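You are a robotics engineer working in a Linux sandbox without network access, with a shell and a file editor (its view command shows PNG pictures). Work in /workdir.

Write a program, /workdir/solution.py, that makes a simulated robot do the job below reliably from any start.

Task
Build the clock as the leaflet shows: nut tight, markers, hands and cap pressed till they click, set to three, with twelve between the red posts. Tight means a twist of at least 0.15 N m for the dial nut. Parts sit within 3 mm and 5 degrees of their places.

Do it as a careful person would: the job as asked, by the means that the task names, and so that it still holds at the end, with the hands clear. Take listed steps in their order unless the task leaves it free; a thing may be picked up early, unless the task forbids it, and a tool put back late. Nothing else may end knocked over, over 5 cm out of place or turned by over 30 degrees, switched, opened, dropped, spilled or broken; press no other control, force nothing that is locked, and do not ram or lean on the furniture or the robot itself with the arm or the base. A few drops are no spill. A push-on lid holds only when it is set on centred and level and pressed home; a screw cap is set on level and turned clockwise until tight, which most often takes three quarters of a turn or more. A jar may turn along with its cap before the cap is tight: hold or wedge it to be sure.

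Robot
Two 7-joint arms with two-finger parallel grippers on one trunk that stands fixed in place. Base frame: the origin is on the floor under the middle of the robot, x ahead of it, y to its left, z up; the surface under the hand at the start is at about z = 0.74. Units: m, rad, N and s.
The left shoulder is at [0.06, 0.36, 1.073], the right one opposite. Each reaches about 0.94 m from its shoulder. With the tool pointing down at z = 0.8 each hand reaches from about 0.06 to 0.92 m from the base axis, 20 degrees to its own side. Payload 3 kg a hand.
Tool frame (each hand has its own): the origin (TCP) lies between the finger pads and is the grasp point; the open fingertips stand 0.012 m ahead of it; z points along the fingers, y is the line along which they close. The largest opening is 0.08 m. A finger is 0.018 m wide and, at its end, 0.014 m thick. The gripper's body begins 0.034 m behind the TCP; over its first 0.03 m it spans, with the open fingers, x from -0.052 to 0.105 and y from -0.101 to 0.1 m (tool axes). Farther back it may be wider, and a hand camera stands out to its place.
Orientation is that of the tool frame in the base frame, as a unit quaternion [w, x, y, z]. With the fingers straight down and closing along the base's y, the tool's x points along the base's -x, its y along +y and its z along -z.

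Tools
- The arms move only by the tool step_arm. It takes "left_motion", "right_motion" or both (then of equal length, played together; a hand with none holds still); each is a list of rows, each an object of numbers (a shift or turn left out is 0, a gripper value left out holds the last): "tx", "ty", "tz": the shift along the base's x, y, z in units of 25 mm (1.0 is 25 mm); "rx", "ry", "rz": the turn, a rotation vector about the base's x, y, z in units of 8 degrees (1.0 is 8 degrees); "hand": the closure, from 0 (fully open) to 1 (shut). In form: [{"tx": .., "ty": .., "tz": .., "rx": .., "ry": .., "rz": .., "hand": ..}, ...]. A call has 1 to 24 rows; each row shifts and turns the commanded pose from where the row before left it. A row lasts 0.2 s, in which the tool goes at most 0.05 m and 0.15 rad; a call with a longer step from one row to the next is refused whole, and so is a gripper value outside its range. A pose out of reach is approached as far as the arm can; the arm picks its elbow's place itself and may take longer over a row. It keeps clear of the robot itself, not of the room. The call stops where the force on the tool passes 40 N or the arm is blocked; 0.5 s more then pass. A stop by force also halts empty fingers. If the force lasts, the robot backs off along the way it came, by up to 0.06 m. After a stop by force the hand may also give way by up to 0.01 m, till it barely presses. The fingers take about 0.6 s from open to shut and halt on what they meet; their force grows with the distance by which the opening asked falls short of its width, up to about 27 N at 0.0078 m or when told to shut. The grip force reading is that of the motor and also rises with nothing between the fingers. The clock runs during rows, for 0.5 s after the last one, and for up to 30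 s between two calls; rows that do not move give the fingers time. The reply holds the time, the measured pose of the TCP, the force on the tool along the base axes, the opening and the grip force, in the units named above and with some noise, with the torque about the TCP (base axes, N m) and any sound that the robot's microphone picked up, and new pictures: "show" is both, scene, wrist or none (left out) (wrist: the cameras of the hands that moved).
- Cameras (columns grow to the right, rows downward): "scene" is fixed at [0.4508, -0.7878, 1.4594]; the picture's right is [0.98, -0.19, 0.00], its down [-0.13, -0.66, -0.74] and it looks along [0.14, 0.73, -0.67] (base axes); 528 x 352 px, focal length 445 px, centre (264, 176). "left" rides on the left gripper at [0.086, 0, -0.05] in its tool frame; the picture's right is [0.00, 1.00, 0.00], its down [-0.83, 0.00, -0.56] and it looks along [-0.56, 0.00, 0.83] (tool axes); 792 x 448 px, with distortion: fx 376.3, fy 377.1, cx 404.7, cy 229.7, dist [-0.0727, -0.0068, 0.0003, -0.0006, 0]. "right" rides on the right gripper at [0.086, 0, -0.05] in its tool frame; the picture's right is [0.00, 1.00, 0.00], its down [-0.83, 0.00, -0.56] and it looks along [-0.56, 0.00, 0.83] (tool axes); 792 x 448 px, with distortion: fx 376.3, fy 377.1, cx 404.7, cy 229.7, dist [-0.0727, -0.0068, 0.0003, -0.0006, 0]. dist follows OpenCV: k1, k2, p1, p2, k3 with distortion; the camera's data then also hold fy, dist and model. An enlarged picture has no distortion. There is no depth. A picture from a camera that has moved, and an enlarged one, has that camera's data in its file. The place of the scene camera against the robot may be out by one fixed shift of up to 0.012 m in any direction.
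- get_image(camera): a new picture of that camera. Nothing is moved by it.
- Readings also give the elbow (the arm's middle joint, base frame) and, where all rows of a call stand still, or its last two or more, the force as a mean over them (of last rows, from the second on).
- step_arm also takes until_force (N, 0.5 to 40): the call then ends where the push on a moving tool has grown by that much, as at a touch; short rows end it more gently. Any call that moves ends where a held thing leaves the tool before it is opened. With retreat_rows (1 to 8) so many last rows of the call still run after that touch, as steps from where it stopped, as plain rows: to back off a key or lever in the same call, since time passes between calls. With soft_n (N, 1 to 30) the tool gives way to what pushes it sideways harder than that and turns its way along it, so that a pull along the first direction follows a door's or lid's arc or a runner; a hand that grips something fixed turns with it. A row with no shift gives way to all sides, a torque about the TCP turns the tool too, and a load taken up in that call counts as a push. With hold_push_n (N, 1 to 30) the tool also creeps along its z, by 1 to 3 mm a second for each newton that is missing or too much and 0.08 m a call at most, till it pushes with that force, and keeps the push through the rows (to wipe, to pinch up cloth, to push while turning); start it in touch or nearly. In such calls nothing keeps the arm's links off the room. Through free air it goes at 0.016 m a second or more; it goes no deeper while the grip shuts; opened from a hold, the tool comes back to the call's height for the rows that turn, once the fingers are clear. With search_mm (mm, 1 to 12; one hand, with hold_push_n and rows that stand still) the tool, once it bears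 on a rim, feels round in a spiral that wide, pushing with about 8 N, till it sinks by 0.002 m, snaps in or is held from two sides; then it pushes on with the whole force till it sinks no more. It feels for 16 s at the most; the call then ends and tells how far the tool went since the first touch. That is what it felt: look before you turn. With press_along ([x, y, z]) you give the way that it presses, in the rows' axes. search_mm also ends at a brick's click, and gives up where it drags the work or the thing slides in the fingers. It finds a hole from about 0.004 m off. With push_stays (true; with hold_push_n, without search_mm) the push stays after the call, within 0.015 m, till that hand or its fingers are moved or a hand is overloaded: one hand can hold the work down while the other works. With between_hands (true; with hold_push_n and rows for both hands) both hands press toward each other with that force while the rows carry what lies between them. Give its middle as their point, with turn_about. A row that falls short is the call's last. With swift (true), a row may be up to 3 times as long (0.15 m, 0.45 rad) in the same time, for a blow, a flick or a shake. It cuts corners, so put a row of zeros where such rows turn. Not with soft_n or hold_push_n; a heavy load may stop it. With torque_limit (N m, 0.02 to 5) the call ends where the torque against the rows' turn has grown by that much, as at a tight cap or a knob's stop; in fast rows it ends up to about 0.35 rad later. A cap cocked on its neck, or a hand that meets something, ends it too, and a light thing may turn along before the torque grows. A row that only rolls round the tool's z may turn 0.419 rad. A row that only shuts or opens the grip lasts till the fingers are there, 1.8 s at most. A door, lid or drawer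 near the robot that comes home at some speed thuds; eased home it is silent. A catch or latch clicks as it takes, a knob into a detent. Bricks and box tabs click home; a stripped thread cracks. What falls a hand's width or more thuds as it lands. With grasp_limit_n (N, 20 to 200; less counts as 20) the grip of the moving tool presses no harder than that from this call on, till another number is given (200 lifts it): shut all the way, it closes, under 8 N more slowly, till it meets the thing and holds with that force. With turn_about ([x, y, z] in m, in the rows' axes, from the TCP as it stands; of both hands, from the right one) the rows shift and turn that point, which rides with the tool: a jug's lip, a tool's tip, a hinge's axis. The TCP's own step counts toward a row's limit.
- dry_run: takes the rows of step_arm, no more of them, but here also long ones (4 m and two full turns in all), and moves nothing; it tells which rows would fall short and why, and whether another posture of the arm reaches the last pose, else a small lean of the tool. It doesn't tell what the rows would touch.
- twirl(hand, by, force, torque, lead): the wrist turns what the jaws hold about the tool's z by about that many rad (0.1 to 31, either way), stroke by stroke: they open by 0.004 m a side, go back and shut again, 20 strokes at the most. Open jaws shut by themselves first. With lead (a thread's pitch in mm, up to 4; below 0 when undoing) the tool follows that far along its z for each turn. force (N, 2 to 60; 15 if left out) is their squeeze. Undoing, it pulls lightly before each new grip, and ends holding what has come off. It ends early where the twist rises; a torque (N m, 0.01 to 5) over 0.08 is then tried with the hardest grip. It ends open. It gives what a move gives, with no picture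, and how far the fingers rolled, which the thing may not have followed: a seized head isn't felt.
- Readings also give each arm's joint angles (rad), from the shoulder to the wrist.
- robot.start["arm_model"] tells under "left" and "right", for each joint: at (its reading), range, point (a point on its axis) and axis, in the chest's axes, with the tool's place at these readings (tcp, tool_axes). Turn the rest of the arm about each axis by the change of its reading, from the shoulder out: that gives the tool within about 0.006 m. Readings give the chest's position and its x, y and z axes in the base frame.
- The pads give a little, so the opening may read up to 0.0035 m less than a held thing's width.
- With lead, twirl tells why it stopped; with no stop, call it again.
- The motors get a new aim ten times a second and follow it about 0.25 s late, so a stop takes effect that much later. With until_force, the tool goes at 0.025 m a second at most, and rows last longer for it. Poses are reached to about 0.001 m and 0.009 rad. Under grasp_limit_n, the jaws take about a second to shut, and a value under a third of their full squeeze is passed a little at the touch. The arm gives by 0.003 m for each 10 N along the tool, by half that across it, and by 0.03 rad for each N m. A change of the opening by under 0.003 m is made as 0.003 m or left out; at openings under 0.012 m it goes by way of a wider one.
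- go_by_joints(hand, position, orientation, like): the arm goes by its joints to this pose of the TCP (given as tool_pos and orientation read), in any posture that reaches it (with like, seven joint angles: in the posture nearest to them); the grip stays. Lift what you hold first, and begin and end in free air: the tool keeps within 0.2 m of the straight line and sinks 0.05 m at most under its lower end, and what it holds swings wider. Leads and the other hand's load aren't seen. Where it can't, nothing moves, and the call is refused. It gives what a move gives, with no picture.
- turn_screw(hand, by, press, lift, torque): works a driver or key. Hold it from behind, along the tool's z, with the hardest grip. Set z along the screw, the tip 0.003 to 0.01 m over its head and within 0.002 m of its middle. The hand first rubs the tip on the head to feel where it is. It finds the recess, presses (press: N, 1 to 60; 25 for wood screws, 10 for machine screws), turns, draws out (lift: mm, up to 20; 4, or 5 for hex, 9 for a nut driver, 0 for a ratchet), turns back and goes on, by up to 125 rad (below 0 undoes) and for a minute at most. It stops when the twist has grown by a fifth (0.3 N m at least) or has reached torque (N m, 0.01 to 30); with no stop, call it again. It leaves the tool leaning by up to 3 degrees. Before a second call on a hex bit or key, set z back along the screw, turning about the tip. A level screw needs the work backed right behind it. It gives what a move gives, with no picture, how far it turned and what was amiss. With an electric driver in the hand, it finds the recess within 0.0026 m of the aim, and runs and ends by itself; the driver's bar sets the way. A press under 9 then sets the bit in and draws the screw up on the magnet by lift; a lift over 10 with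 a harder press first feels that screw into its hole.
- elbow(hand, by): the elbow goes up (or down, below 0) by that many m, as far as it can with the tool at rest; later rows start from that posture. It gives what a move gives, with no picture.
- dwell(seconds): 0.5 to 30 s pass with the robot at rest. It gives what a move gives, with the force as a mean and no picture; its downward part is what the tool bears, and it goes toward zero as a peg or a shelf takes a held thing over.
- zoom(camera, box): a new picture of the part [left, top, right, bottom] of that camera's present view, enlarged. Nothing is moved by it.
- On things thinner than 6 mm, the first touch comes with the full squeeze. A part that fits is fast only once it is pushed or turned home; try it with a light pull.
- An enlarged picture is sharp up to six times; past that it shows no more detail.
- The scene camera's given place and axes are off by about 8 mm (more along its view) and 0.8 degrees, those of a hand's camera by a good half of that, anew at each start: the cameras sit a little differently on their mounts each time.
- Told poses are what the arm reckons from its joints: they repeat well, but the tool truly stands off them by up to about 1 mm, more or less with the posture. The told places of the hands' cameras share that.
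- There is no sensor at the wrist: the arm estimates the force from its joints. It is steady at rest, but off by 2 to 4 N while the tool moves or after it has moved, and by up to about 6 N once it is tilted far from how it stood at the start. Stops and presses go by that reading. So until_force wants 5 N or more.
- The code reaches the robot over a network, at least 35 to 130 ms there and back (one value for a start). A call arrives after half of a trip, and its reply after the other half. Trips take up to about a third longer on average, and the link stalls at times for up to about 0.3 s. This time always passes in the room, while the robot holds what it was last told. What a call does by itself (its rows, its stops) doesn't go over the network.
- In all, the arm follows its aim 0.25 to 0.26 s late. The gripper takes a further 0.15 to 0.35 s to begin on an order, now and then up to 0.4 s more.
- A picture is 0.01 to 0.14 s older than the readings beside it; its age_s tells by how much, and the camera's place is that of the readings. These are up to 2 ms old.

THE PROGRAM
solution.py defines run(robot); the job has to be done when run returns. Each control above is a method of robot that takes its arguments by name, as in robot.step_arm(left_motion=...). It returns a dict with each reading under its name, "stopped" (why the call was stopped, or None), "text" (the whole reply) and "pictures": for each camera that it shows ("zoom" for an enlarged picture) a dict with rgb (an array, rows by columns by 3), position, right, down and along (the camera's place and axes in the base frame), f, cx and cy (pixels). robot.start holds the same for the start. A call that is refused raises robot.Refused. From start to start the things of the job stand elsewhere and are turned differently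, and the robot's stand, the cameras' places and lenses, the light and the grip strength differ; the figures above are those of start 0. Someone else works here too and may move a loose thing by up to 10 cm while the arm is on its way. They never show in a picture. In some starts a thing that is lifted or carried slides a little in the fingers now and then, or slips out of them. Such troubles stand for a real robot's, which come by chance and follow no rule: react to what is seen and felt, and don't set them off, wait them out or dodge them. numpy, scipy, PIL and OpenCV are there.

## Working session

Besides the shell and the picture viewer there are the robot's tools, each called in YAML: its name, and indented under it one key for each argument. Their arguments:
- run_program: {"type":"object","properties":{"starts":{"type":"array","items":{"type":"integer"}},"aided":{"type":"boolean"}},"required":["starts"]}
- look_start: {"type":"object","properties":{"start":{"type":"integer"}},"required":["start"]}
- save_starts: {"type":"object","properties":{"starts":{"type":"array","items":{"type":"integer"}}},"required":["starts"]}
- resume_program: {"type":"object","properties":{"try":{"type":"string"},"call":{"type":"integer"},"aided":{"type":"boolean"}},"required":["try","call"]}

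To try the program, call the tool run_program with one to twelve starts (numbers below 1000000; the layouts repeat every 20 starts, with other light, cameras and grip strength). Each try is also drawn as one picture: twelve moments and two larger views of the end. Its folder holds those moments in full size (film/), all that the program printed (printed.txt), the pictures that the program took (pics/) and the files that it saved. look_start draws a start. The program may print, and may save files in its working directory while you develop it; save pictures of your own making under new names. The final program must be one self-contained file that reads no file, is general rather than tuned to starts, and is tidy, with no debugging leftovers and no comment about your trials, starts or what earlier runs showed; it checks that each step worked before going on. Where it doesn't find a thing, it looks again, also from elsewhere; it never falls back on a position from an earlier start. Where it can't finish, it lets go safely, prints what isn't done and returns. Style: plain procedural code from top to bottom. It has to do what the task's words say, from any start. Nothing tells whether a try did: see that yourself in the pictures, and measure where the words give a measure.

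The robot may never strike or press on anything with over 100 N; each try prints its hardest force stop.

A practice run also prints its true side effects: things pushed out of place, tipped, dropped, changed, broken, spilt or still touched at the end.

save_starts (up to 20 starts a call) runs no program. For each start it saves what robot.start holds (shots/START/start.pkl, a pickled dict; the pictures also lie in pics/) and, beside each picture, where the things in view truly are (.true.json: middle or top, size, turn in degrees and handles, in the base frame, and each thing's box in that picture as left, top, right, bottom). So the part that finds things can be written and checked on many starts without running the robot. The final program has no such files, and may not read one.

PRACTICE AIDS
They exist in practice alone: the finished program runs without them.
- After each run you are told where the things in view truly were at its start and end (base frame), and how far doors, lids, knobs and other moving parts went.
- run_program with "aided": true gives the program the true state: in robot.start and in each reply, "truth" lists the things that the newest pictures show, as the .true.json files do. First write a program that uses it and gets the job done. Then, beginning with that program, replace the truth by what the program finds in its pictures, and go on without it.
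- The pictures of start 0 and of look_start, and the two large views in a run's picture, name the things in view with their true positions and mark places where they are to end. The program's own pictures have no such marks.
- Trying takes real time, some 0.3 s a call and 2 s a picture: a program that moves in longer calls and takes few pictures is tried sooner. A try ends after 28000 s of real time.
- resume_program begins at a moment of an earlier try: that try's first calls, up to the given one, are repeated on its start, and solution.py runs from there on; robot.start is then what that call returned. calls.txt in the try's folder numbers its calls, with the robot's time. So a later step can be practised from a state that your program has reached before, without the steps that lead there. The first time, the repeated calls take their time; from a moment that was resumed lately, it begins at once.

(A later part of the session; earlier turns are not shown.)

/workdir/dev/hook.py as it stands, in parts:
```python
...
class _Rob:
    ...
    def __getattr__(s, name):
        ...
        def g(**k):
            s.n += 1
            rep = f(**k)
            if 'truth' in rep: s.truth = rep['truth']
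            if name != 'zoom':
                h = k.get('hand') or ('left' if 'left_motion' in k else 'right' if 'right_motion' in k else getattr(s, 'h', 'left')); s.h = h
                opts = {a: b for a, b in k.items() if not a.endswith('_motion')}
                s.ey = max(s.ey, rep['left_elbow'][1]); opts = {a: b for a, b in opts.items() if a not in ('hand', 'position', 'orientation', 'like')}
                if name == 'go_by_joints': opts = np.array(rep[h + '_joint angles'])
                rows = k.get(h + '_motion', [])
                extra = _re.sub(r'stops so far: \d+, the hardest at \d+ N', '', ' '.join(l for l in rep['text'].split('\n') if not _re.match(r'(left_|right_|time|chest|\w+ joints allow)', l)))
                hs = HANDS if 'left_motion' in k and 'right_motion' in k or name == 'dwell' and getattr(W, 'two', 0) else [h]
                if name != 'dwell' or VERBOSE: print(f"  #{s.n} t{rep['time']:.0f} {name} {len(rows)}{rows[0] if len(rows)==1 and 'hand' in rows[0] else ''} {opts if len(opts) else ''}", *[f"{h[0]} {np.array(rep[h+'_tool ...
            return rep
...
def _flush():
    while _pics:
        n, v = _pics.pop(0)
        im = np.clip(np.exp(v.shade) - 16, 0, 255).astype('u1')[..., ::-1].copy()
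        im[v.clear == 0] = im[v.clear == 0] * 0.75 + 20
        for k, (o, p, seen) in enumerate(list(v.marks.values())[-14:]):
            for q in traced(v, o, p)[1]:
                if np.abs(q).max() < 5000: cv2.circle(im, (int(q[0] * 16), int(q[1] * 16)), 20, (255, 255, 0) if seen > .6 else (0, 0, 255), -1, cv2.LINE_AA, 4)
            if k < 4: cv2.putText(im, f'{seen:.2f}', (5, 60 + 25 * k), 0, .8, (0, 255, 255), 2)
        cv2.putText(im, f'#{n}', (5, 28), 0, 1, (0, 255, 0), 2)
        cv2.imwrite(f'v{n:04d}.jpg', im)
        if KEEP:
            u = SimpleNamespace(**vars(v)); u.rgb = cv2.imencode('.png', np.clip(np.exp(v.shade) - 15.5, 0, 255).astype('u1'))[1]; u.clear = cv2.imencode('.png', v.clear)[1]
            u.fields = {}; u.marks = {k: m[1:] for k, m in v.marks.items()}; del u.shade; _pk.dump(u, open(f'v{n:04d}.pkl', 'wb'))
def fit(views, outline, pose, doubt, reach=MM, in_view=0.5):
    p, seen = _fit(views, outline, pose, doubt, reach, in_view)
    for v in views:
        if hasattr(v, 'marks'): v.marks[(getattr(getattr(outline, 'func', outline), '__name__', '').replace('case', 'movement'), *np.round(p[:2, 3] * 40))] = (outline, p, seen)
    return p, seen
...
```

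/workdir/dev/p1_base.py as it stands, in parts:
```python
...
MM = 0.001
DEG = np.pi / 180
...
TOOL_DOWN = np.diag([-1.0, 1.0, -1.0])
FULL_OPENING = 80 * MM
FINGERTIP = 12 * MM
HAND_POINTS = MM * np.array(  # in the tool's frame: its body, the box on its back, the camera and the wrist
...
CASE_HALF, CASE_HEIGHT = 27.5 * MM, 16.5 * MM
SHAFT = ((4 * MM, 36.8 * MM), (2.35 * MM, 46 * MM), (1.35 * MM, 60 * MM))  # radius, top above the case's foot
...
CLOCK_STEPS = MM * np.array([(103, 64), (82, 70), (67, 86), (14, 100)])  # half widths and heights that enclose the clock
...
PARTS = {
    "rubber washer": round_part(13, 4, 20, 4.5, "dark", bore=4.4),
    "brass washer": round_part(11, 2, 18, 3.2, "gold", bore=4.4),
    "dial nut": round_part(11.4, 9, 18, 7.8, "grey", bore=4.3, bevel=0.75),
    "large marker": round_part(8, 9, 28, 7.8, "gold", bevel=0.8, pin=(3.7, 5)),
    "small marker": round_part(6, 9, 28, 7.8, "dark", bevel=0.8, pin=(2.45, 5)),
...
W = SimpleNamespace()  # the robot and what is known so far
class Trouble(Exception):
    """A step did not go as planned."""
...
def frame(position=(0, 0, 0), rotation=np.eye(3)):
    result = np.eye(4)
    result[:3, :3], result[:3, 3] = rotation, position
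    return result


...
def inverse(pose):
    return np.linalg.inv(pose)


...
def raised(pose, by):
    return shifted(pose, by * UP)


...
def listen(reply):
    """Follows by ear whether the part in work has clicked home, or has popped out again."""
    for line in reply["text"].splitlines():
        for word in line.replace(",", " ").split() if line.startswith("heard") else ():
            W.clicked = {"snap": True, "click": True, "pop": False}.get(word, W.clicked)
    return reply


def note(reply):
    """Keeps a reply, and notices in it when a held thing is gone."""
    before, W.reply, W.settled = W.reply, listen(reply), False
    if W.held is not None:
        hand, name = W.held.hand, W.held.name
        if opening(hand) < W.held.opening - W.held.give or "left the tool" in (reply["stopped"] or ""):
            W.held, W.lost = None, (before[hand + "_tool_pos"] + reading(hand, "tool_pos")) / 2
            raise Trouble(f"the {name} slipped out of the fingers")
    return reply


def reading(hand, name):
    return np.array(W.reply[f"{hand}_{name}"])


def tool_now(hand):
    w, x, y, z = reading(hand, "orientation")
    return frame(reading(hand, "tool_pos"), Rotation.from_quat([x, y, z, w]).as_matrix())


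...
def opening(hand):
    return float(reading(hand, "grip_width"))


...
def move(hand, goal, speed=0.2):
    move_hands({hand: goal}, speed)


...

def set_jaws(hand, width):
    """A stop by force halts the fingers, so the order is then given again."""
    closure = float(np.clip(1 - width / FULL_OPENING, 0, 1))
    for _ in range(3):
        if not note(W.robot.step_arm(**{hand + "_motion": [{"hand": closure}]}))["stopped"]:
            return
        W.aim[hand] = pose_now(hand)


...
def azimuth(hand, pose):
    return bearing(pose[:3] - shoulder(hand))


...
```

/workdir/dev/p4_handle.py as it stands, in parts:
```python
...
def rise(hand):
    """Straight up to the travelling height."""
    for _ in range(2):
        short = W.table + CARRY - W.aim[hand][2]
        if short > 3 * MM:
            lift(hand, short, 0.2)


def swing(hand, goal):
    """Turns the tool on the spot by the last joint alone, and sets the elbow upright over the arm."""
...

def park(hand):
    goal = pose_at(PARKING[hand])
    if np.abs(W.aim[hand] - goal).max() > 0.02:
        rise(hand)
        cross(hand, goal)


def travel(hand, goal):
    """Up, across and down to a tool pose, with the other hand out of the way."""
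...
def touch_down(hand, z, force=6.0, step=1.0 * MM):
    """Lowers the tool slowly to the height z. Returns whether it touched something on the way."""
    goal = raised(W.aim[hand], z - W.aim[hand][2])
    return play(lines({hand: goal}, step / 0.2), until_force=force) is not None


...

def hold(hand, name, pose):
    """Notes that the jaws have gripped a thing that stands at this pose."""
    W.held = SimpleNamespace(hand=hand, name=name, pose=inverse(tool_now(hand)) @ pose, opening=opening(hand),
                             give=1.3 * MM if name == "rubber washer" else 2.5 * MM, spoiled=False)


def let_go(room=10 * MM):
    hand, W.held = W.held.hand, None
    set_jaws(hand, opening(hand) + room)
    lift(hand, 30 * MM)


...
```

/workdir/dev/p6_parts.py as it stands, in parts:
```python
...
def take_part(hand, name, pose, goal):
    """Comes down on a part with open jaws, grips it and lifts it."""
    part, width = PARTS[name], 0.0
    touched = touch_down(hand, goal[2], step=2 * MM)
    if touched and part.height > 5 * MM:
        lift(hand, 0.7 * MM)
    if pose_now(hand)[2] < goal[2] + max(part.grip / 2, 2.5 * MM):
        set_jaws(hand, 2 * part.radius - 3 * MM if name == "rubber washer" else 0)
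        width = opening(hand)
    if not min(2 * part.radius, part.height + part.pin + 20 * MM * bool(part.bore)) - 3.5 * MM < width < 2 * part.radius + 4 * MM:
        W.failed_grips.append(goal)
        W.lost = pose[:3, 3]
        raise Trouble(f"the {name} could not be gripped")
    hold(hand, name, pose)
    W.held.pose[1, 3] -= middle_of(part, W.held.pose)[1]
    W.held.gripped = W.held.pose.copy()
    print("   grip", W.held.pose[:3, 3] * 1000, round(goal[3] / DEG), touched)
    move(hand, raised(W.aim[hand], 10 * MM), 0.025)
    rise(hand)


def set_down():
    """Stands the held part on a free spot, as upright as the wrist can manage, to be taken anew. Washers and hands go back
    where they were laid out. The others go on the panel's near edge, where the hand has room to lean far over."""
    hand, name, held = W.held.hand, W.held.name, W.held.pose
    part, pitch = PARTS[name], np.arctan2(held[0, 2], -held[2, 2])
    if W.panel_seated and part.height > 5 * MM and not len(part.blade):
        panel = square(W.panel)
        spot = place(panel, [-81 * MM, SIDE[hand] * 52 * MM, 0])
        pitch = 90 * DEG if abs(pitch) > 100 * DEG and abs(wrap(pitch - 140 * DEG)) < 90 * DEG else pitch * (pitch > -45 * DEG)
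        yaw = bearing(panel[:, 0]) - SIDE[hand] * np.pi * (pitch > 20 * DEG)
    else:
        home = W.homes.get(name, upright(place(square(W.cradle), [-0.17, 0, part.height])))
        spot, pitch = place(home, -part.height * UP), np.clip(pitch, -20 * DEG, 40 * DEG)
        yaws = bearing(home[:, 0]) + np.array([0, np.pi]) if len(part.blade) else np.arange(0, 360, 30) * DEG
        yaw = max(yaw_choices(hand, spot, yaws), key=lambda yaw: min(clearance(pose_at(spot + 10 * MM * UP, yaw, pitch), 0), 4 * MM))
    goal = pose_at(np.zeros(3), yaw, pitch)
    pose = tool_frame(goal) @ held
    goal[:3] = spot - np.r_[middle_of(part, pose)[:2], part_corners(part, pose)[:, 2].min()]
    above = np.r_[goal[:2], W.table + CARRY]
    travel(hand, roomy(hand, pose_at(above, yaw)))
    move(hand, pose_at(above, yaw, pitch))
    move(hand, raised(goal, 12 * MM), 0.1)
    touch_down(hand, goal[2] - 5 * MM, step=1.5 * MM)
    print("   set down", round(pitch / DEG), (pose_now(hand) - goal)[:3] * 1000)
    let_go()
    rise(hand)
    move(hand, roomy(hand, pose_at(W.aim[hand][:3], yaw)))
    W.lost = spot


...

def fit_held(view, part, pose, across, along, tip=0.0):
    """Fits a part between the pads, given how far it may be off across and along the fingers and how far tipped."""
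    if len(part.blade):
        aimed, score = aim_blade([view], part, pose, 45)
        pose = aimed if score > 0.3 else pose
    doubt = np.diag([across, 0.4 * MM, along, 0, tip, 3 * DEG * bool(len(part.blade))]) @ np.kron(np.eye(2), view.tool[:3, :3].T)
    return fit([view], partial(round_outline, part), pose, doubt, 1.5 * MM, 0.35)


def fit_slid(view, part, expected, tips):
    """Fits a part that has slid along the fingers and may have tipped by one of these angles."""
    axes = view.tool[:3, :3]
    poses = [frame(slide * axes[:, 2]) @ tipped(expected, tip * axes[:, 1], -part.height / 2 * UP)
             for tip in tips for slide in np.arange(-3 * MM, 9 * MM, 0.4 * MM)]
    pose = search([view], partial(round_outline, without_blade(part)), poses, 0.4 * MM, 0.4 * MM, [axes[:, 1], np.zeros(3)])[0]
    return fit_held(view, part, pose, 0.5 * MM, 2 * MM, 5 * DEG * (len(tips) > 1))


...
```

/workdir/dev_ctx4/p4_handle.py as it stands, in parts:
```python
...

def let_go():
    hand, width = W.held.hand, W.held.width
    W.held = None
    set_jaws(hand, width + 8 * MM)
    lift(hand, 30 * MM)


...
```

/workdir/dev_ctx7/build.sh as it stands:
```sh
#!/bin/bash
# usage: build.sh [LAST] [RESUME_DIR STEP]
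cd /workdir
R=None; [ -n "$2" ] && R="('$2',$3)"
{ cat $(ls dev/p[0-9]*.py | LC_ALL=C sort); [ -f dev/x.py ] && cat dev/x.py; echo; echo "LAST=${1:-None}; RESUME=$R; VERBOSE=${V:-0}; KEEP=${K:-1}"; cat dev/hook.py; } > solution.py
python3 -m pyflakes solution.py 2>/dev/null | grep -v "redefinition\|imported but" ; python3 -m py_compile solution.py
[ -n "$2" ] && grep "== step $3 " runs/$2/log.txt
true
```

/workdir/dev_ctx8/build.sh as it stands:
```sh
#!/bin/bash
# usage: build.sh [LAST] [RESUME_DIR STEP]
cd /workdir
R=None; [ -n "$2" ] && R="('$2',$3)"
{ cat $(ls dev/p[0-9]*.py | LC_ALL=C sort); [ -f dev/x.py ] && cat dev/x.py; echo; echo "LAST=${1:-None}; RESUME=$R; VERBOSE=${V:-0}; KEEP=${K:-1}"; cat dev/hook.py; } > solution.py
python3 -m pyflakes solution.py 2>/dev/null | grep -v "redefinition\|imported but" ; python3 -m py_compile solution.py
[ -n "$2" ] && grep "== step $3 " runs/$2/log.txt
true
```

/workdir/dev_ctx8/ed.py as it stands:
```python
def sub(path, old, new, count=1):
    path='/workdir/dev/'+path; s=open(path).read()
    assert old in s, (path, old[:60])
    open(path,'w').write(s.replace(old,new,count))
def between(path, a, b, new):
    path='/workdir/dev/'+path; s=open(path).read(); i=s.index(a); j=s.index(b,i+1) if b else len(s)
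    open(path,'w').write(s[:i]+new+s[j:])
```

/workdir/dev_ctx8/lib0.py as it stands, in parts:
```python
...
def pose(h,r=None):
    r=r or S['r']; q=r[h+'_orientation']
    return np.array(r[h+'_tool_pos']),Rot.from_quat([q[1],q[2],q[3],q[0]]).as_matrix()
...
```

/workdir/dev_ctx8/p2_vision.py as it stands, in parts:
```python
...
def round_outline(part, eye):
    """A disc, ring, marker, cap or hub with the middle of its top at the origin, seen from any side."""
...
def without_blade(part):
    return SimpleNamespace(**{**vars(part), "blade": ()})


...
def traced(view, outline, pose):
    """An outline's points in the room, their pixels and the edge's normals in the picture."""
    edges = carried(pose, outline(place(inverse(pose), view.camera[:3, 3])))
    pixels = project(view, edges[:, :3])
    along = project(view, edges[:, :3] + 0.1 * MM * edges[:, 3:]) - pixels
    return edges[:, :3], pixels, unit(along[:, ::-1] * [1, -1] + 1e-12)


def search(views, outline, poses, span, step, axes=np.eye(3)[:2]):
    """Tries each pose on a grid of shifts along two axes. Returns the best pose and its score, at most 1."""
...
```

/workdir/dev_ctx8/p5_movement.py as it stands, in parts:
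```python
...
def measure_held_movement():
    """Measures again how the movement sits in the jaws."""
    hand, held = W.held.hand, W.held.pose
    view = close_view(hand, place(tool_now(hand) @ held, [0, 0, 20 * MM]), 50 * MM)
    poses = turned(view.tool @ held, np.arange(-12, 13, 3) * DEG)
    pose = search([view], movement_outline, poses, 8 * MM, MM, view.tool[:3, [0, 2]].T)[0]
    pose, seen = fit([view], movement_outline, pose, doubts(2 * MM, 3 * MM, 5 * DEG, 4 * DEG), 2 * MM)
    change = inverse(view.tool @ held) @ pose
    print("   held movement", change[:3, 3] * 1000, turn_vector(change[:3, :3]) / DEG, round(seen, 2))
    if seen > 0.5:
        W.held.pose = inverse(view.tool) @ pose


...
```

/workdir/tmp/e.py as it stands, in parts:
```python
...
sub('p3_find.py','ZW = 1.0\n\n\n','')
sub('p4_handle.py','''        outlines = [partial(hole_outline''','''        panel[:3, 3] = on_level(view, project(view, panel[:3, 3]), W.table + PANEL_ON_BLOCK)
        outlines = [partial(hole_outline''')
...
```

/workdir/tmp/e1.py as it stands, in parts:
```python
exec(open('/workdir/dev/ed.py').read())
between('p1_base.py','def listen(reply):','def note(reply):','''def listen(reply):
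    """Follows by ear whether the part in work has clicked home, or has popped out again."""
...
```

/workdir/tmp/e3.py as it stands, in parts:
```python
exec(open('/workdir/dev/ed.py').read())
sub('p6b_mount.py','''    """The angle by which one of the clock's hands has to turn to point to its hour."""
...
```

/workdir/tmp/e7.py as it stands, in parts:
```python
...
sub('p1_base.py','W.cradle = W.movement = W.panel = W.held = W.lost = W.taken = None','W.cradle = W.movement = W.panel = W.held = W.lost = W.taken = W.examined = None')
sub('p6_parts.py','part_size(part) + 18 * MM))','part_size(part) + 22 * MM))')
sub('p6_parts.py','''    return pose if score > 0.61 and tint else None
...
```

```bash
cd /workdir && cat dev/p2_vision.py
```

```text
# ---------------------------------------------------------------- outlines
# An outline is a function of the eye's place in a thing's frame. It gives rows of points on the
# thing's visible edges, each followed by the edge's direction.

def ring(radius, z, count=48, centre=(0, 0)):
    angles = (np.arange(count) + 0.5) * 2 * np.pi / count
    return np.c_[radius * heading(angles) + [centre[0], centre[1], z], heading(angles + np.pi / 2)]


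def segment(a, b, count=8):
    a, b = np.array(a, float), np.array(b, float)
    return np.c_[np.linspace(a, b, count + 2)[1:-1], np.tile(unit(b - a), (count, 1))]


def carried(pose, edges):
    return np.c_[place(pose, edges[:, :3]), edges[:, 3:] @ pose[:3, :3].T]


def facing(edges, eye):
    """Which points of an anticlockwise level edge have their outer side toward the eye."""
    return (np.cross(edges[:, 3:], UP) * (eye - edges[:, :3])).sum(1) > 0


def flanks(radius, low, high, eye, count=6):
    """The two straight edges of an upright cylinder."""
    distance = np.hypot(eye[0], eye[1])
    if distance < 2 * radius or distance * (high - low) < 1.2 * MM * np.linalg.norm(eye):
        return np.zeros((0, 6))
    feet = radius * heading(bearing(eye) + np.array([-1, 1]) * np.arccos(radius / distance))
    return np.vstack([segment(foot + low * UP, foot + high * UP, count) for foot in feet])


def rounded_rim(part, eye):
    """Where a part's bevelled or domed top stands against the background."""
    curve = (part.radius ** 2 + part.dome ** 2) / (2 * part.dome) if part.dome else part.bevel
    least = np.arccos(part.radius / curve) if part.dome else 0.0
    edges = ring(1, 0)
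    slopes = np.arctan(-(edges[:, :3] @ eye) / (eye[2] + 1e-9))
    normals = np.maximum(slopes, least)[:, None]
    edges[:, :3] *= part.radius + curve * (np.cos(normals) - np.cos(least))
    edges[:, 2:3] = part.dome + curve * (np.sin(normals) - 1)
    return edges[slopes > 0]


def round_outline(part, eye):
    """A disc, ring, marker, cap or hub with the middle of its top at the origin, seen from any side."""
    above, below = eye[2] > 0, eye[2] < -part.height
    foot = ring(part.radius, -part.height)
    edges = [foot[facing(foot, eye) != below]]
    if part.bore and above:
        edges += [ring(part.bore, 0, 32), ring(part.radius - part.bevel, 0)]
    else:
        edges += [flanks(part.radius, -part.height, -part.bevel, eye), rounded_rim(part, eye)]
    if part.bore and below:
        edges += [ring(part.bore, -part.height, 32)]
    if part.pin:
        end = -part.height - part.pin
        tip = ring(part.pin_radius - MM, end, 12)
        pin = np.vstack([flanks(part.pin_radius, end + MM, -part.height, eye, 4), tip[facing(tip, eye) != (eye[2] < end)]])
        crossings = pin[:, :3] + (eye - pin[:, :3]) * ((part.height + pin[:, 2]) / (pin[:, 2] - eye[2]))[:, None]
        edges.append(pin[below | (np.hypot(*crossings[:, :2].T) > part.radius + 0.5 * MM)])
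    if len(part.blade):
        edges.append(blade_outline(part, eye))
    return np.vstack(edges)


def fallen_outline(part, eye):
    """A part without its blade, with the inner edges that tell its top from its foot."""
    edges = [round_outline(without_blade(part), eye)]
    if part.bore:
        return edges[0]
    if eye[2] < -part.height:
        foot = ring(part.radius, -part.height)
        edges += [foot[facing(foot, eye)]] + [ring(SHAFT[-1][0], -part.height, 16)] * bool(part.dome)
    elif eye[2] > 0:
        top = ring(part.radius - part.bevel / 2, -part.bevel / 2)
        edges.append(top[facing(top, eye)])
    if part.pin and eye[2] < -part.height - part.pin:
        base, tip = ring(part.pin_radius, -part.height, 24), ring(part.pin_radius - MM, -part.height - part.pin, 12)
        edges += [base[facing(base, eye)], tip[facing(tip, eye)]]
    return np.vstack(edges)


def blade_outline(part, eye):
    z = 0.8 * MM - part.height
    return np.vstack([segment((a[0], side * a[1], z), (b[0], side * b[1], z), 12)
                      for a, b in zip(part.blade, part.blade[1:]) for side in (-1, 1)])


def without_blade(part):
    return SimpleNamespace(**{**vars(part), "blade": ()})


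def box_silhouette(half, low, high, eye, count, rounding=0.0):
    """The level edges of a square box that stand against the background."""
    edges = []
    for angle in np.arange(4) * np.pi / 2:
        slant = np.arctan2(eye @ heading(angle) - half, eye[2] - high)
        x = half - rounding * (1 - np.cos(slant))
        z = (low + rounding if slant > 0 else high - rounding) - rounding * np.sin(slant)
        edges.append(carried(upright((0, 0, 0), angle), segment((x, -0.9 * half, z), (x, 0.9 * half, z), count)))
    return np.vstack(edges)


def shaft_outline(eye, above=0.0):
    """The movement's bush, tube and spindle above a height, with the origin in the middle of the case's foot."""
    edges, low = [], max(above, CASE_HEIGHT)
    for radius, high in SHAFT:
        if high > low + 2 * MM:
            rim = ring(radius, high, 16)
            edges += [flanks(radius, low + 0.5 * MM, high - MM, eye, 10)]
            edges += [rim[facing(rim, eye) != (high == SHAFT[-1][1])]]
            low = high
    return np.vstack(edges)


def stack_outline(name, eye):
    """The shaft above a part's seat, and the nut or hub just under that seat."""
    edges = [shaft_outline(eye, SEATS[name])]
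    if name in UNDER:
        part = PARTS[UNDER[name]]
        top = (SEATS[UNDER[name]] + part.height) * UP
        edges.append(carried(frame(top), np.vstack([ring(part.radius - part.bevel, 0, 32),
                                                    flanks(part.radius, -part.height, 0, eye - top, 10)])))
    return np.vstack(edges)


def case_outline(eye):
    return np.vstack([box_silhouette(CASE_HALF, 0, CASE_HEIGHT, eye, 14, 3.2 * MM), shaft_outline(eye)])


def movement_outline(eye):
    edges = [case_outline(eye)]
    reach, half, z = HANGER
    if eye[0] > -0.6 * eye[2]:
        edges += [segment((reach, -half, z), (reach, half, z))]
        edges += [segment((reach - 10 * MM, y, z), (reach, y, z), 5) for y in (-half, half)]
    return np.vstack(edges)


def hole_places():
    """The twelve marker holes in the panel's frame."""
    return HOLE_CIRCLE * heading(np.arange(12) * np.pi / 6)


def hole_kind(hour):
    return "small marker" if hour % 3 else "large marker"


def hole_outline(kind, eye):
    return ring(HOLE_RADIUS[kind], 0, 24)


def panel_outline(eye):
    edges = [ring(HOLE_RADIUS[hole_kind(hour)], 0, 12, centre) for hour, centre in enumerate(hole_places())]
    edges.append(ring(HOLE_RADIUS["shaft"], 0, 12))
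    edges.append(box_silhouette(PANEL_HALF, -PANEL_THICKNESS, 0, eye, 20))
    return np.vstack(edges)


def dial_outline(eye):
    """The panel's edges, its empty holes and the markers in the others."""
    edges = [box_silhouette(PANEL_HALF, -PANEL_THICKNESS, 0, eye, 20)]
    for hour, centre in enumerate(hole_places()):
        part = PARTS[hole_kind(hour)]
        top = centre + part.height * UP
        edges.append(carried(frame(top), round_outline(part, eye - top))[::3] if hour in W.filled
                     else ring(HOLE_RADIUS[hole_kind(hour)], 0, 20, centre))
    return np.vstack(edges)


def cradle_outline(eye):
    """The tops of the posts' guides, with the pocket's walls or else the dial; the red posts stand toward +x."""
    edges = []
    for angle in np.arange(4) * np.pi / 2:
        side = []
        for y in (-1, 1):
            side += [segment((x, y * POST[0], GUIDE_TOP), (x, y * 91 * MM, GUIDE_TOP), 6) for x in (93.8 * MM, POST[1])]
            if not W.panel_seated:
                side += [segment((x, y * 12 * MM, POCKET_TOP), (x, y * 28 * MM, POCKET_TOP), 5) for x in (30.4 * MM, 36 * MM)]
                side += [segment((POST[0], y * POST[0], SEAT), (POST[0], y * 88 * MM, SEAT), 4)]
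        edges.append(carried(upright((0, 0, 0), angle), np.vstack(side)))
    if W.panel_seated:
        top = (SEAT + PANEL_THICKNESS) * UP
        edges.append(carried(frame(top), dial_outline(eye - top)))
    return np.vstack(edges)


# ---------------------------------------------------------------- matching outlines to pictures

def lookup(image, pixels, outside=0):
    """An image's values at these pixels, without interpolation."""
    x, y = np.rint(pixels[..., 0]).astype(int), np.rint(pixels[..., 1]).astype(int)
    inside = (x >= 0) & (y >= 0) & (x < image.shape[1]) & (y < image.shape[0])
    values = image[y.clip(0, image.shape[0] - 1), x.clip(0, image.shape[1] - 1)]
    return np.where(inside.reshape(inside.shape + (1,) * (image.ndim - 2)), values, outside)


def edge_field(shade, clear):
    """At each pixel a complex number: its size tells how surely there is an edge, its angle twice the normal's."""
    smooth = cv2.GaussianBlur(shade, (0, 0), 0.8)
    gx, gy = (cv2.Sobel(smooth, -1, *order) / 8 for order in ((1, 0), (0, 1)))
    field = ((gx * gx - gy * gy).sum(2) + 2j * (gx * gy).sum(2)) / ((gx * gx + gy * gy).sum(2) + 0.004)
    return field * cv2.erode(clear, np.ones((5, 5), np.uint8))


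def pixels_per_metre(view, point):
    return view.f / max((point - view.camera[:3, 3]) @ view.camera[:3, 2], 0.02)


def traced(view, outline, pose):
    """An outline's points in the room, their pixels and the edge's normals in the picture."""
    edges = carried(pose, outline(place(inverse(pose), view.camera[:3, 3])))
    pixels = project(view, edges[:, :3])
    along = project(view, edges[:, :3] + 0.1 * MM * edges[:, 3:]) - pixels
    return edges[:, :3], pixels, unit(along[:, ::-1] * [1, -1] + 1e-12)


def search(views, outline, poses, span, step, axes=np.eye(3)[:2]):
    """Tries each pose on a grid of shifts along two axes. Returns the best pose and its score, at most 1."""
    ticks = np.arange(-span, span + step / 2, step)
    grid = np.stack(np.meshgrid(ticks, ticks), -1).reshape(-1, 2)
    best, best_score = poses[0], -1.0
    for pose in poses:
        scores, seen, count = np.zeros(len(grid)), np.zeros(len(grid)), 0
        for view in views:
            shrink = max(1, int(0.8 * step * pixels_per_metre(view, pose[:3, 3]) + 0.5))
            if shrink not in view.fields:
                height, width = np.array(view.clear.shape) // shrink
                shade = view.shade[:height * shrink, :width * shrink].reshape(height, shrink, width, shrink, 3)
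                clear = view.clear[shrink // 2::shrink, shrink // 2::shrink][:height, :width]
                view.fields[shrink] = edge_field(shade.mean((1, 3)), np.ascontiguousarray(clear))
            points, pixels, normals = traced(view, outline, pose)
            rates = np.stack([(project(view, points + MM * axis) - pixels) / MM for axis in axes])
            moved = (pixels + np.tensordot(grid, rates, 1) + 0.5) / shrink - 0.5
            field = lookup(view.fields[shrink], moved)
            scores += (field * (normals[:, 0] - 1j * normals[:, 1]) ** 2).real.sum(1)
            seen += (field != 0).sum(1)
            count += len(points)
        scores /= np.maximum(seen, 0.5 * count)
        if scores.max() > best_score:
            best, best_score = frame(grid[scores.argmax()] @ axes) @ pose, scores.max()
    return best, best_score


def likeness(views, outline, pose):
    """How well the pictures show an outline at this pose, from 0 to 1."""
    return np.mean([search([view], outline, [pose], 0.5 * MM, 0.5 * MM)[1] for view in views])


def nearby_edges(view, pixels, normals, reach):
    """For each pixel: how far along its normal the best edge lies, how sure it is, and whether it is in view."""
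    blur = max(0.7, reach / 6)
    step = blur / 2
    offsets = np.arange(-np.ceil(reach / step) - 6, np.ceil(reach / step) + 7) * step
    across = pixels[:, None] + offsets[:, None] * normals[:, None]
    profile = 0
    for sideways in np.array([-2, -1, 0, 1, 2]) * max(1, blur / 2):
        spots = (across + sideways * normals[:, None, ::-1] * [1, -1]).astype(np.float32)
        profile += np.exp(cv2.remap(view.shade, spots[..., 0], spots[..., 1], cv2.INTER_LINEAR, None, cv2.BORDER_REPLICATE))
    profile /= profile.mean(1, keepdims=True)
    slope = np.linalg.norm(gaussian_filter1d(profile, 2, axis=1, order=1, mode="nearest"), axis=2) * 6
    before, at, after = slope[:, 4:-6], slope[:, 5:-5], slope[:, 6:-4]
    sure = at ** 2 / (at ** 2 + 0.15 ** 2) * ((at >= before) & (at > after))
    rows, best = np.arange(len(pixels)), (sure * np.sqrt(at) * np.exp(-(offsets[5:-5] / reach) ** 2)).argmax(1)
    before, at, after = before[rows, best], at[rows, best], after[rows, best]
    found = offsets[5:-5][best] + step * np.clip(0.5 * (after - before) / (2 * at - before - after + 1e-9), -1, 1)
    return found, sure[rows, best], lookup(view.clear, across[:, 4:-4]).all(1)


def doubts(level=0.0, height=0.0, yaw=0.0, lean=0.0, ray=np.zeros(3), axes=np.eye(3)):
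    """Rows of a shift and a turn by which a pose may well be off; ray is one more shift."""
    rows = np.diag([level, level, height, lean, lean, yaw]) @ np.kron(np.eye(2), axes.T)
    return np.vstack([rows, np.r_[ray, 0, 0, 0]])


def along_ray(view, point, length):
    return length * unit(point - view.camera[:3, 3])


def fit(views, outline, pose, doubt, reach=MM, in_view=0.5):
    """Fits an outline to the pictures' edges. Returns the pose and the share of the outline that was seen."""
    fitted, x = pose, np.zeros(len(doubt))
    for narrowing in (1, 1, 0.5, 0.5, 0.3, 0.3):
        rows, misses, sures, count = [], [], [], 0
        for view in views:
            window = max(2.0, narrowing * reach * pixels_per_metre(view, fitted[:3, 3]))
            points, pixels, normals = traced(view, outline, fitted)
            found, sure, seen = nearby_edges(view, pixels, normals, window)
            shifts = doubt[:, None, :3] + np.cross(doubt[:, None, 3:], points - fitted[:3, 3])
            rates = ((project(view, points + 0.01 * shifts) - pixels) * normals).sum(2).T / 0.01
            tolerance = max(0.7, window / 4)
            rows.append(rates[seen] / tolerance)
            misses.append(found[seen] / tolerance)
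            sures.append(sure[seen])
            count += len(points)
        rows, misses, sures = np.vstack(rows), np.concatenate(misses), np.concatenate(sures)
        change = np.zeros(len(doubt))
        for _ in range(6):
            weights = 0.3 * sures / (1 + (misses - rows @ change) ** 2) ** 2
            change = np.linalg.solve(rows.T * weights @ rows + np.eye(len(doubt)), rows.T * weights @ misses - x)
        x += change
        shift, spin = (x @ doubt).reshape(2, 3)
        fitted = frame(pose[:3, 3] + shift, turn(spin) @ pose[:3, :3])
    matched = (sures > 0.3) & (np.abs(misses - rows @ change) < 1.8)
    return fitted, matched.sum() / max(len(matched), in_view * count)


def plan_view(view, z, step):
    """The picture as seen from above if all lay at the height z: the points, their shades and which are seen."""
    x, y = np.meshgrid(np.arange(0.2, 0.95, step), np.arange(-0.75, 0.6, step), indexing="ij")
    points = np.stack([x, y, np.full_like(x, z)], -1)
    pixels = project(view, points).astype(np.float32)
    clear = lookup(view.clear, pixels).astype(np.uint8)
    rows, columns = (np.flatnonzero(clear.any(axis)) for axis in (1, 0))
    window = np.s_[rows[0]:rows[-1] + 1, columns[0]:columns[-1] + 1]
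    shade = cv2.remap(view.shade, pixels[window][..., 0], pixels[window][..., 1], cv2.INTER_LINEAR)
    return points[window], shade, np.ascontiguousarray(clear[window])


def peaks(points, scores, least, spacing):
    """The points at a score map's local maxima above a least score, best first."""
    found = (scores == maximum_filter(scores, spacing)) & (scores > least)
    return points[found][np.argsort(-scores[found])]


def circles(view, z, radius, least=0.3):
    """The middles of level circles of this radius at the height z."""
    step = 0.7 * MM
    points, shade, clear = plan_view(view, z, step)
    field = edge_field(shade, clear)
    ticks = np.arange(-int(radius / step) - 3, int(radius / step) + 4)
    spots = ticks[None] + 1j * ticks[:, None]
    weights = np.exp(-0.5 * (np.abs(spots) - radius / step) ** 2 / 0.6)
    kernel = weights * np.exp(2j * np.angle(spots)) / weights.sum()
    scores = sum(cv2.filter2D(np.float32(part(field)), -1, np.float32(part(kernel))) for part in (np.real, np.imag))
    return peaks(points, scores, least, 11)
```

```bash
cd /workdir && python3 - <<'E'
exec(open('dev/ed.py').read())
between('p1_base.py','def note(reply):','def reading(','''def note(reply):
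    """Keeps a reply, and notices in it when a held thing has slipped. Low down, jaws that stay apart may be on the shaft."""
    before, held, W.reply, W.settled = W.reply, W.held, listen(reply), False
    if held is None or opening(held.hand) > held.least:
        return reply
    W.reply = listen(W.robot.dwell(seconds=1))
    position = reading(held.hand, "tool_pos")
    if opening(held.hand) > LEAST_OPENING and position[2] > W.table + CLOCK_STEPS[-1][1] + FINGERTIP:
        held.least, held.spoiled = LEAST_OPENING, True
        raise Trouble(f"the {held.name} has shifted in the fingers")
    W.held, W.lost = None, (position + before[held.hand + "_tool_pos"]) / 2
    raise Trouble(f"the {held.name} slipped out of the fingers")


''')
sub('p1_base.py','FULL_OPENING = 80 * MM\n','FULL_OPENING, LEAST_OPENING = 80 * MM, 0.6 * MM  # under the least, nothing is between the jaws\n')
sub('p1_base.py','''def set_jaws(hand, width):''','''def set_jaws(hand, width, force=200):''')
sub('p1_base.py','''[{"hand": closure}]}))["stopped"]''','''[{"hand": closure}]}, grasp_limit_n=force))["stopped"]''')
between('p4_handle.py','def hold(hand','def let_go','''def hold(hand, name, pose):
    """Notes that the jaws have gripped a thing that stands at this pose. Rubber gives, and the movement's shaft has thinner steps."""
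    least = {"rubber washer": 15 * MM, "movement": LEAST_OPENING}.get(name, opening(hand) - 2.5 * MM)
    W.held = SimpleNamespace(hand=hand, name=name, pose=inverse(tool_now(hand)) @ pose, spoiled=False,
                             least=min(least, max(opening(hand) - 2.5 * MM, LEAST_OPENING)))


''')
sub('p4_handle.py','''    if np.abs(W.aim[hand] - goal).max() > 0.02:
        rise(hand)
''','''    if np.abs(W.aim[hand] - goal).max() > 0.02:
        rise(hand)
        neutral = np.r_[W.aim[hand][:3], azimuth(hand, W.aim[hand]), W.aim[hand][4:]]
        if abs(neutral[3] - W.aim[hand][3]) > 120 * DEG:
            swing(hand, neutral)
''')
sub('p4_handle.py','''def park(hand):
''','''def park(hand):
    """Takes a hand out of the way. A wrist near its stops is turned back first, or the elbow would swing out on the way."""
''')
sub('p5_movement.py','''    """Measures again how the movement sits in the jaws."""
    hand, held = W.held.hand, W.held.pose
''','''    """Measures again how the movement sits in the jaws. Their opening tells whether it has slid to a thinner step of its shaft."""
    hand = W.held.hand
    passed = max([CASE_HEIGHT] + [top for radius, top in SHAFT if opening(hand) < 2 * radius - 2.5 * MM])
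    held = W.held.pose = frame([0, 0, max(0.0, passed + 4 * MM + FINGERTIP - W.held.pose[2, 3])]) @ W.held.pose
''')
sub('p5_movement.py','movement_outline, poses, 8 * MM, MM','movement_outline, poses, 10 * MM, MM')
sub('p6_parts.py','''        set_jaws(hand, 2 * part.radius - 3 * MM if name == "rubber washer" else 0)
        width = opening(hand)
    if not min(2 * part.radius, part.height + part.pin + 20 * MM * bool(part.bore)) - 3.5 * MM < width < 2 * part.radius + 4 * MM:
''','''        set_jaws(hand, 0, 20 if soft else 200)
        width = opening(hand)
    narrowest = min(2 * part.radius, part.height + part.pin + 20 * MM * bool(part.bore)) - (7 if soft else 3.5) * MM
    if not narrowest < width < 2 * part.radius + 4 * MM:
''')
sub('p6_parts.py','''    part, width = PARTS[name], 0.0
''','''    part, soft, width = PARTS[name], name == "rubber washer", 0.0
''')
sub('p6_parts.py','''    move(hand, raised(goal, 12 * MM), 0.1)
    touch_down(hand, goal[2] - 5 * MM, step=1.5 * MM)
''','''    if not touch_down(hand, goal[2] + 12 * MM, 9, 4 * MM):
        touch_down(hand, goal[2] - 5 * MM, step=1.5 * MM)
''')
sub('p6_parts.py','''def fit_held(view''','''def held_outline(part, eye):
    """A part between the pads, which squash it if it is of rubber."""
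    edges, across = round_outline(part, eye), W.held.pose[1, :3]
    squash = (W.held.name == "rubber washer") * max(0.0, 1 - opening(W.held.hand) / (2 * part.radius))
    return edges @ np.kron(np.eye(2), np.eye(3) - squash * np.outer(across, across))


def fit_held(view''')
sub('p6_parts.py','return fit([view], partial(round_outline, part), pose, doubt, 1.5 * MM, 0.35)','return fit([view], partial(held_outline, part), pose, doubt, 1.5 * MM, 0.35)')
sub('p6_parts.py','pose = search([view], partial(round_outline, without_blade(part)), poses, 0.4 * MM','pose = search([view], partial(held_outline, without_blade(part)), poses, 0.4 * MM')
sub('hook.py','''            for q in traced(v, o, p)[1]:''','''            if getattr(o, 'func', None) is held_outline: o = partial(round_outline, *o.args)
            for q in traced(v, o, p)[1]:''')
sub('hook.py',"('hand', 'position', 'orientation', 'like')","('hand', 'position', 'orientation', 'like', 'grasp_limit_n')")
E
grep -n "held.opening\|held.give\|def let_go" -A3 dev/p*.py; cat dev/p3_find.py | sed -n '/^def tint_fits/,/^def [a-z_]*(/p' | head -40; K=0 dev/build.sh 4 051_start106 2
```

```text
dev/p4_handle.py:169:def let_go(room=10 * MM):
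dev/p4_handle.py-170-    hand, W.held = W.held.hand, None
dev/p4_handle.py-171-    set_jaws(hand, opening(hand) + room)
dev/p4_handle.py-172-    lift(hand, 30 * MM)
def tint_fits(view, name, pose):
    """Whether a good share of a part has its tint; the rest may glare or mirror what is near."""
    part = PARTS[name]
    radii = part.bore + np.array([0.3, 0.55, 0.8]) * (part.radius - part.bore)
    body = np.vstack([ring(radius, -share * part.height, 16) for radius in radii for share in (0.1, 0.5)])
    shades = shades_at(view, place(pose, body[:, :3]))
    around = shades_at(view, middle_of(part, pose) + ring(part.radius + 9 * MM, 0)[:, :3])
    if len(shades) < 10 or len(around) < 5:
        return False
    fitting, lighter = tinted(part.tint, shades), shades.mean(1) - np.percentile(around.mean(1), 80)
    on_dark_case = name == "rubber washer" and apart(pose[:3, 3], W.movement[:3, 3]) < CASE_HALF
    if part.tint == "dark" and not on_dark_case:
        fitting &= lighter < -0.15
    if name == "large marker":
        fitting |= lighter > 0.15
    return fitting.mean() > 0.2


def find_patches(view, name, z):
== step 2 movement call 58 real 47 elbow y 0.39
```

```bash
cd /workdir && python3 - <<'E'
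exec(open('dev/ed.py').read())
sub('p4_handle.py','''pose, spoiled=False,
                             least=min(least, max(opening(hand) - 2.5 * MM, LEAST_OPENING)))''','''pose, least=least, spoiled=False)''')
sub('p4_handle.py','''def let_go(room=10 * MM):''','''def let_go():''')
sub('p4_handle.py','''opening(hand) + room)''','''opening(hand) + 10 * MM)''')
E
K=0 dev/build.sh 4 051_start106 2
```

```text
== step 2 movement call 58 real 47 elbow y 0.39
```

resume_program:
  try: "051_start106"
  call: 58

```text
start 106: the program ran to its end; ended at 173 s after 76 calls; force stops 0; side effects: none; picture: runs/054_start106/film.png
truly, at the start (base frame, m): clock cradle middle [0.517, -0.105, 0.772], turned 169.0 degrees; clock movement middle [0.373, -0.293, 0.779], turned -98.0 degrees; rubber washer middle [0.51, 0.214, 0.758], turned -90.0 degrees; poured panel middle [0.523, -0.375, 0.792], turned -98.0 degrees; brass washer middle [0.51, 0.16, 0.757], turned -90.0 degrees; dial nut middle [0.51, 0.105, 0.753], turned -90.0 degrees; large marker middle [0.355, 0.214, 0.761], turned -90.0 degrees; small marker middle [0.399, 0.214, 0.761], turned -90.0 degrees; small marker middle [0.399, 0.168, 0.761], turned -90.0 degrees; large marker middle [0.355, 0.168, 0.761], turned -90.0 degrees; small marker middle [0.399, 0.122, 0.761], turned -90.0 degrees; small marker middle [0.399, 0.076, 0.761], turned -90.0 degrees; large marker middle [0.355, 0.122, 0.761], turned -90.0 degrees; small marker middle [0.443, 0.214, 0.761], turned -90.0 degrees; small marker middle [0.443, 0.168, 0.761], turned -90.0 degrees; large marker middle [0.355, 0.076, 0.761], turned -90.0 degrees
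truly, at the end (base frame, m): clock cradle middle [0.517, -0.105, 0.772], turned 169.0 degrees; clock movement middle [0.515, -0.114, 0.804], turned 169.0 degrees; rubber washer middle [0.517, -0.104, 0.792], turned -108.0 degrees; poured panel middle [0.523, -0.375, 0.792], turned -98.0 degrees; brass washer middle [0.51, 0.16, 0.757], turned -90.0 degrees; dial nut middle [0.51, 0.105, 0.753], turned -90.0 degrees; large marker middle [0.355, 0.214, 0.761], turned -90.0 degrees; small marker middle [0.399, 0.214, 0.761], turned -90.0 degrees; small marker middle [0.399, 0.168, 0.761], turned -90.0 degrees; large marker middle [0.355, 0.168, 0.761], turned -90.0 degrees; small marker middle [0.399, 0.122, 0.761], turned -90.0 degrees; small marker middle [0.399, 0.076, 0.761], turned -90.0 degrees; large marker middle [0.355, 0.122, 0.761], turned -90.0 degrees; small marker middle [0.443, 0.214, 0.761], turned -90.0 degrees; small marker middle [0.443, 0.168, 0.761], turned -90.0 degrees; large marker middle [0.355, 0.076, 0.761], turned -90.0 degrees
```

```bash
cd /workdir && sed -n '/   movement \[/,$p' runs/054_start106/log.txt | sed 's/F\[[^]]*\]//g' | cut -c1-130 | head -64
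```

```text
   movement [ 363.54 -291.78  748.36] [ 0.34 -0.21 -7.42] 0.91
  #74 t96 step_arm 1{'hand': 0.675}  r [ 358.  -310.3  889.1]  w26.4 
  #75 t96 step_arm 1  r [ 363.7 -291.8  879.8]  w26.4 
  #76 t98 step_arm 2  r [ 364.  -291.7  827.7]  w26.4 
  #79 t102 step_arm 15 {'until_force': 6.0} r [ 363.9 -291.8  783.3]  w26.4 
  #80 t103 step_arm 1{'hand': 1.0}  r [ 363.9 -291.9  783.3]  w6.6 
  #81 t105 step_arm 4  r [ 363.  -292.   812.6]  w3.6 
  #82 t106 step_arm 2  r [ 363.2 -291.6  879.9]  w3.6 
   held movement [-0.4  -0.96 -5.54] [-1.91  2.19 10.43] 0.96
  #85 t109 step_arm 7  r [ 516.6 -103.   880. ]  w3.6 
  #86 t112 go_by_joints 0 [ 0.58  0.24 -0.06  2.31 -0.06  0.59  1.59] r [ 516.9 -103.1  880.3]  w1.8 
  #87 t113 step_arm 1  r [ 516.7 -102.9  872.8]  w1.8 
   cradle again [-0.12 -0.75  0.  ] 0.96
   held movement [-0.01 -0.28  0.87] [-0.14 -0.21  0.39] 0.95
  #91 t115 step_arm 2  r [ 516.8 -102.8  844.3]  w1.8 
  #92 t118 step_arm 13 {'until_force': 6.0} r [ 516.3 -102.8  834.6]  w1.8 stopped in row 13 (right hand): the force on the tool c
   movement down [-0.34 -0.21 -0.78]
  #93 t119 step_arm 1{'hand': 0.8525}  r [ 516.2 -102.8  834.6]  w11.8 
  #94 t120 step_arm 2  r [ 516.3 -102.9  864.8]  w11.8 
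  #95 t121 step_arm 1  r [ 516.4 -102.9  879.6]  w11.8 
  #96 t122 step_arm 3  r [499.7 -96.8 914.5]  w11.8 
  #99 t124 step_arm 2  r [ 511.5 -121.4  915. ]  w11.8 
  #100 t127 go_by_joints 0 [ 0.47  0.16  0.02  2.29 -0.04  0.77 -0.26] r [ 511.3 -121.1  914.4]  w11.8 
   movement [ 516.86 -103.73  773.25] [   0.14    0.06 -100.15] 0.9
== step 3 rubber washer call 102 real 32 elbow y 0.37
  #103 t131 step_arm 1{'hand': 0.5499999999999999}  l [ 500.4  349.1 1199.7]  w36.4 
  #104 t134 step_arm 10  r [ 360.3 -440.4 1050.4]  w11.8 
  #105 t137 step_arm 9  l [509.8 215.4 880. ]  w36.4 
   part rubber washer [508.85 213.99 760.4 ] 0.83 True
  #108 t139 step_arm 3  l [508.6 213.6 794.8]  w36.4 
   part rubber washer [508.62 213.59 760.27] 0.83 True
  #111 t141 step_arm 1  l [509.3 213.6 777. ]  w36.4 
  #112 t143 step_arm 5 {'until_force': 6.0} l [509.1 213.6 768. ]  w36.4 
  #113 t145 step_arm 1{'hand': 1.0}  l [509.2 213.5 767.9]  w21.6 
   grip [0.08 0.   8.13] 0 False
  #114 t146 step_arm 3  l [509.3 213.6 777.7]  w21.6 
  #115 t147 step_arm 3  l [509.2 213.9 879.5]  w21.6 
  #116 t150 step_arm 8  l [ 516.8 -104.1  880.7]  w20.8 
  #117 t151 step_arm 2  l [ 517.2 -104.   961.1]  w20.8 
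  #118 t152 go_by_joints 0 [ 0.79  0.42  0.01  1.78 -0.    0.94 -0.08] l [ 517.2 -104.   960.8]  w20.8 
  #119 t153 step_arm 2  l [ 517.6 -103.7  880.2]  w20.8 
  #120 t154 step_arm 1  l [ 517.2 -103.5  858.9]  w20.8 
   held -0.67 [-0.32 -0.01  8.12] 0.0 0.65
  #123 t157 step_arm 7  l [ 517.2 -103.5  858.4]  w20.8 
   held -0.67 [-0.32  0.01  8.13] 0.0 0.66
   shaft [-1.57 -0.03 -0.03] 0.83 0.72
  #126 t159 step_arm 1  l [ 515.8 -104.   849.6]  w20.8 
  #127 t165 step_arm 24 {'until_force': 6.0} l [ 515.5 -104.1  813.6]  w23.8 
  #128 t167 step_arm 9 {'until_force': 6.0} l [ 516.  -103.9  801.5]  w23.8 
   down [ 0.67  0.12 -1.39]
  #129 t169 step_arm 1{'hand': 0.5774999999999999}  l [ 516.  -103.9  801.6]  w33.8 
  #130 t170 step_arm 2  l [ 515.9 -103.6  828.6]  w33.8 
  #131 t170 step_arm 1  l [ 514.3 -104.4  853.5]  w33.8 
   shaft [ 0.14 -0.32 -0.06] 0.8 0.7
   sits [-0.22  0.04 -0.6 ] 0.84 0.67
== step 4 end call 134
```

```bash
cd /workdir && cat runs/04[0-7]*/log.txt runs/051*/log.txt | grep "^  #" | sed -E 's/.* w[0-9.]+( EY[0-9.]+ \[[^]]*\])? ?//; s/-?[0-9]+(\.[0-9]+)?/N/g; s/(left|right) hand/H/g; s/stops so far: N//' | cut -c1-150 | sort | uniq -c | sort -rn | awk 'NF>1' | head -40; grep -H "passed its limit" runs/04[0-7]*/log.txt | cut -c1-150
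```

```text
    357 stopped in row N (H): the force on the tool changed by as much as was asked; the commanded pose now lies on the row's line, as far along as the tool g
    246 heard: snap
     85  stopped in row N (H): the force on the tool changed by as much as was asked; the commanded pose now lies on the row's line, as far along as the tool 
     69 heard: snap 
     46 fingers rolled: N strokes: N
     24 the left tool went since the first touch: [N, N, N] stopped in row N (H): it sank and bears again, or is held from two sides; the commanded pose is no
     21 fingers rolled: N strokes: N stopped: the twist at the wrist rose to the torque asked for
     20 stopped in row N (H): the torque grew by the amount asked; the commanded pose is now the measured one
     15 stopped in row N (H): the held thing left the tool; the commanded pose is now the measured one
     12 H out of reach, approached as far as the arm can: row N (row N: the arm is stretched; short by N m and N rad)
      7 heard: pop
      6 the right tool went since the first touch: [N, N, N] stopped in row N (H): it sank and bears again, or is held from two sides; the commanded pose is n
      5 the left tool went since the first touch: [N, N, N]  stopped in row N (H): it sank and bears again, or is held from two sides; the commanded pose is n
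      4 heard: snap  stopped in row N (H): the force on the tool passed its limit at N N (the readings are from after the stop); the commanded pose is now the
      4  stopped in row N (H): the force on the tool passed its limit at N N (the readings are from after the stop); the commanded pose is now the measured on
      3 heard: snap, snap
      2 the right tool went since the first touch: [N, N, N]  stopped in row N (H): it sank and bears again, or is held from two sides; the commanded pose is 
      2 the left tool went since the first touch: [N, N, N] heard: snap stopped in row N (H): it sank and bears again, or is held from two sides; the commande
      2 heard: pop 
      2  stopped in row N (H): the held thing left the tool; the commanded pose is now the measured one
      2  fingers rolled: N strokes: N
      1 the right tool went since the first touch: [N, N, N] 
      1 the left forearm leant on something, up to N N  stopped in row N (H): the arm was blocked (forearm on something outside); the commanded pose is now th
      1 the left forearm leant on something, up to N N 
      1 heard: thud stopped in row N (H): the held thing left the tool; the commanded pose is now the measured one
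      1 heard: thud
      1  stopped in row N (H): the torque grew by the amount asked; the commanded pose is now the measured one
      1  fingers rolled: N strokes: N stopped: the twist at the wrist rose to the torque asked for
runs/040_start57/log.txt:  #538 t785 step_arm 1{'hand': 1.0}  l [544.7 176.  771.9] F[-1. -1.  1.] w10.8  stopped in row 1 (left hand): the force on t
runs/040_start57/log.txt:  #766 t1059 step_arm 1{'hand': 1.0}  l [611.4 159.5 761.9] F[ 0. -0.  2.] w19.8  stopped in row 1 (left hand): the force on 
runs/040_start58/log.txt:  #595 t854 step_arm 1{'hand': 1.0}  l [509.  109.9 771.4] F[ 2. -2. -1.] w21.4  stopped in row 1 (left hand): the force on t
runs/040_start73/log.txt:  #718 t1061 step_arm 1{'hand': 1.0}  l [499.5 213.2 771.7] F[ 2.  0. -0.] w14.3  stopped in row 1 (left hand): the force on 
runs/042_start67/log.txt:  #538 t1015 step_arm 8 {'hold_push_n': 28, 'press_along': [0, 0, -1]} l [ 498.8 -131.2  821.6] F[-2. -2. -0.] w4.4 heard: sn
runs/043_start67/log.txt:  #836 t1368 step_arm 8 {'hold_push_n': 30, 'press_along': [0, 0, -1]} r [ 570.8 -126.3  833.4] F[2. 1. 1.] w6.5 heard: snap 
runs/047_start80/log.txt:  #734 t1118 step_arm 8 {'hold_push_n': 30, 'press_along': [0, 0, -1]} r [ 661.3 -115.   834.4] F[-1.  0.  5.] w5.4 heard: sn
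runs/047_start83/log.txt:  #553 t849 step_arm 8 {'hold_push_n': 28, 'press_along': [0, 0, -1]} l [631.4   9.2 822.5] F[-1.  0.  1.] w0.0 heard: snap  
```

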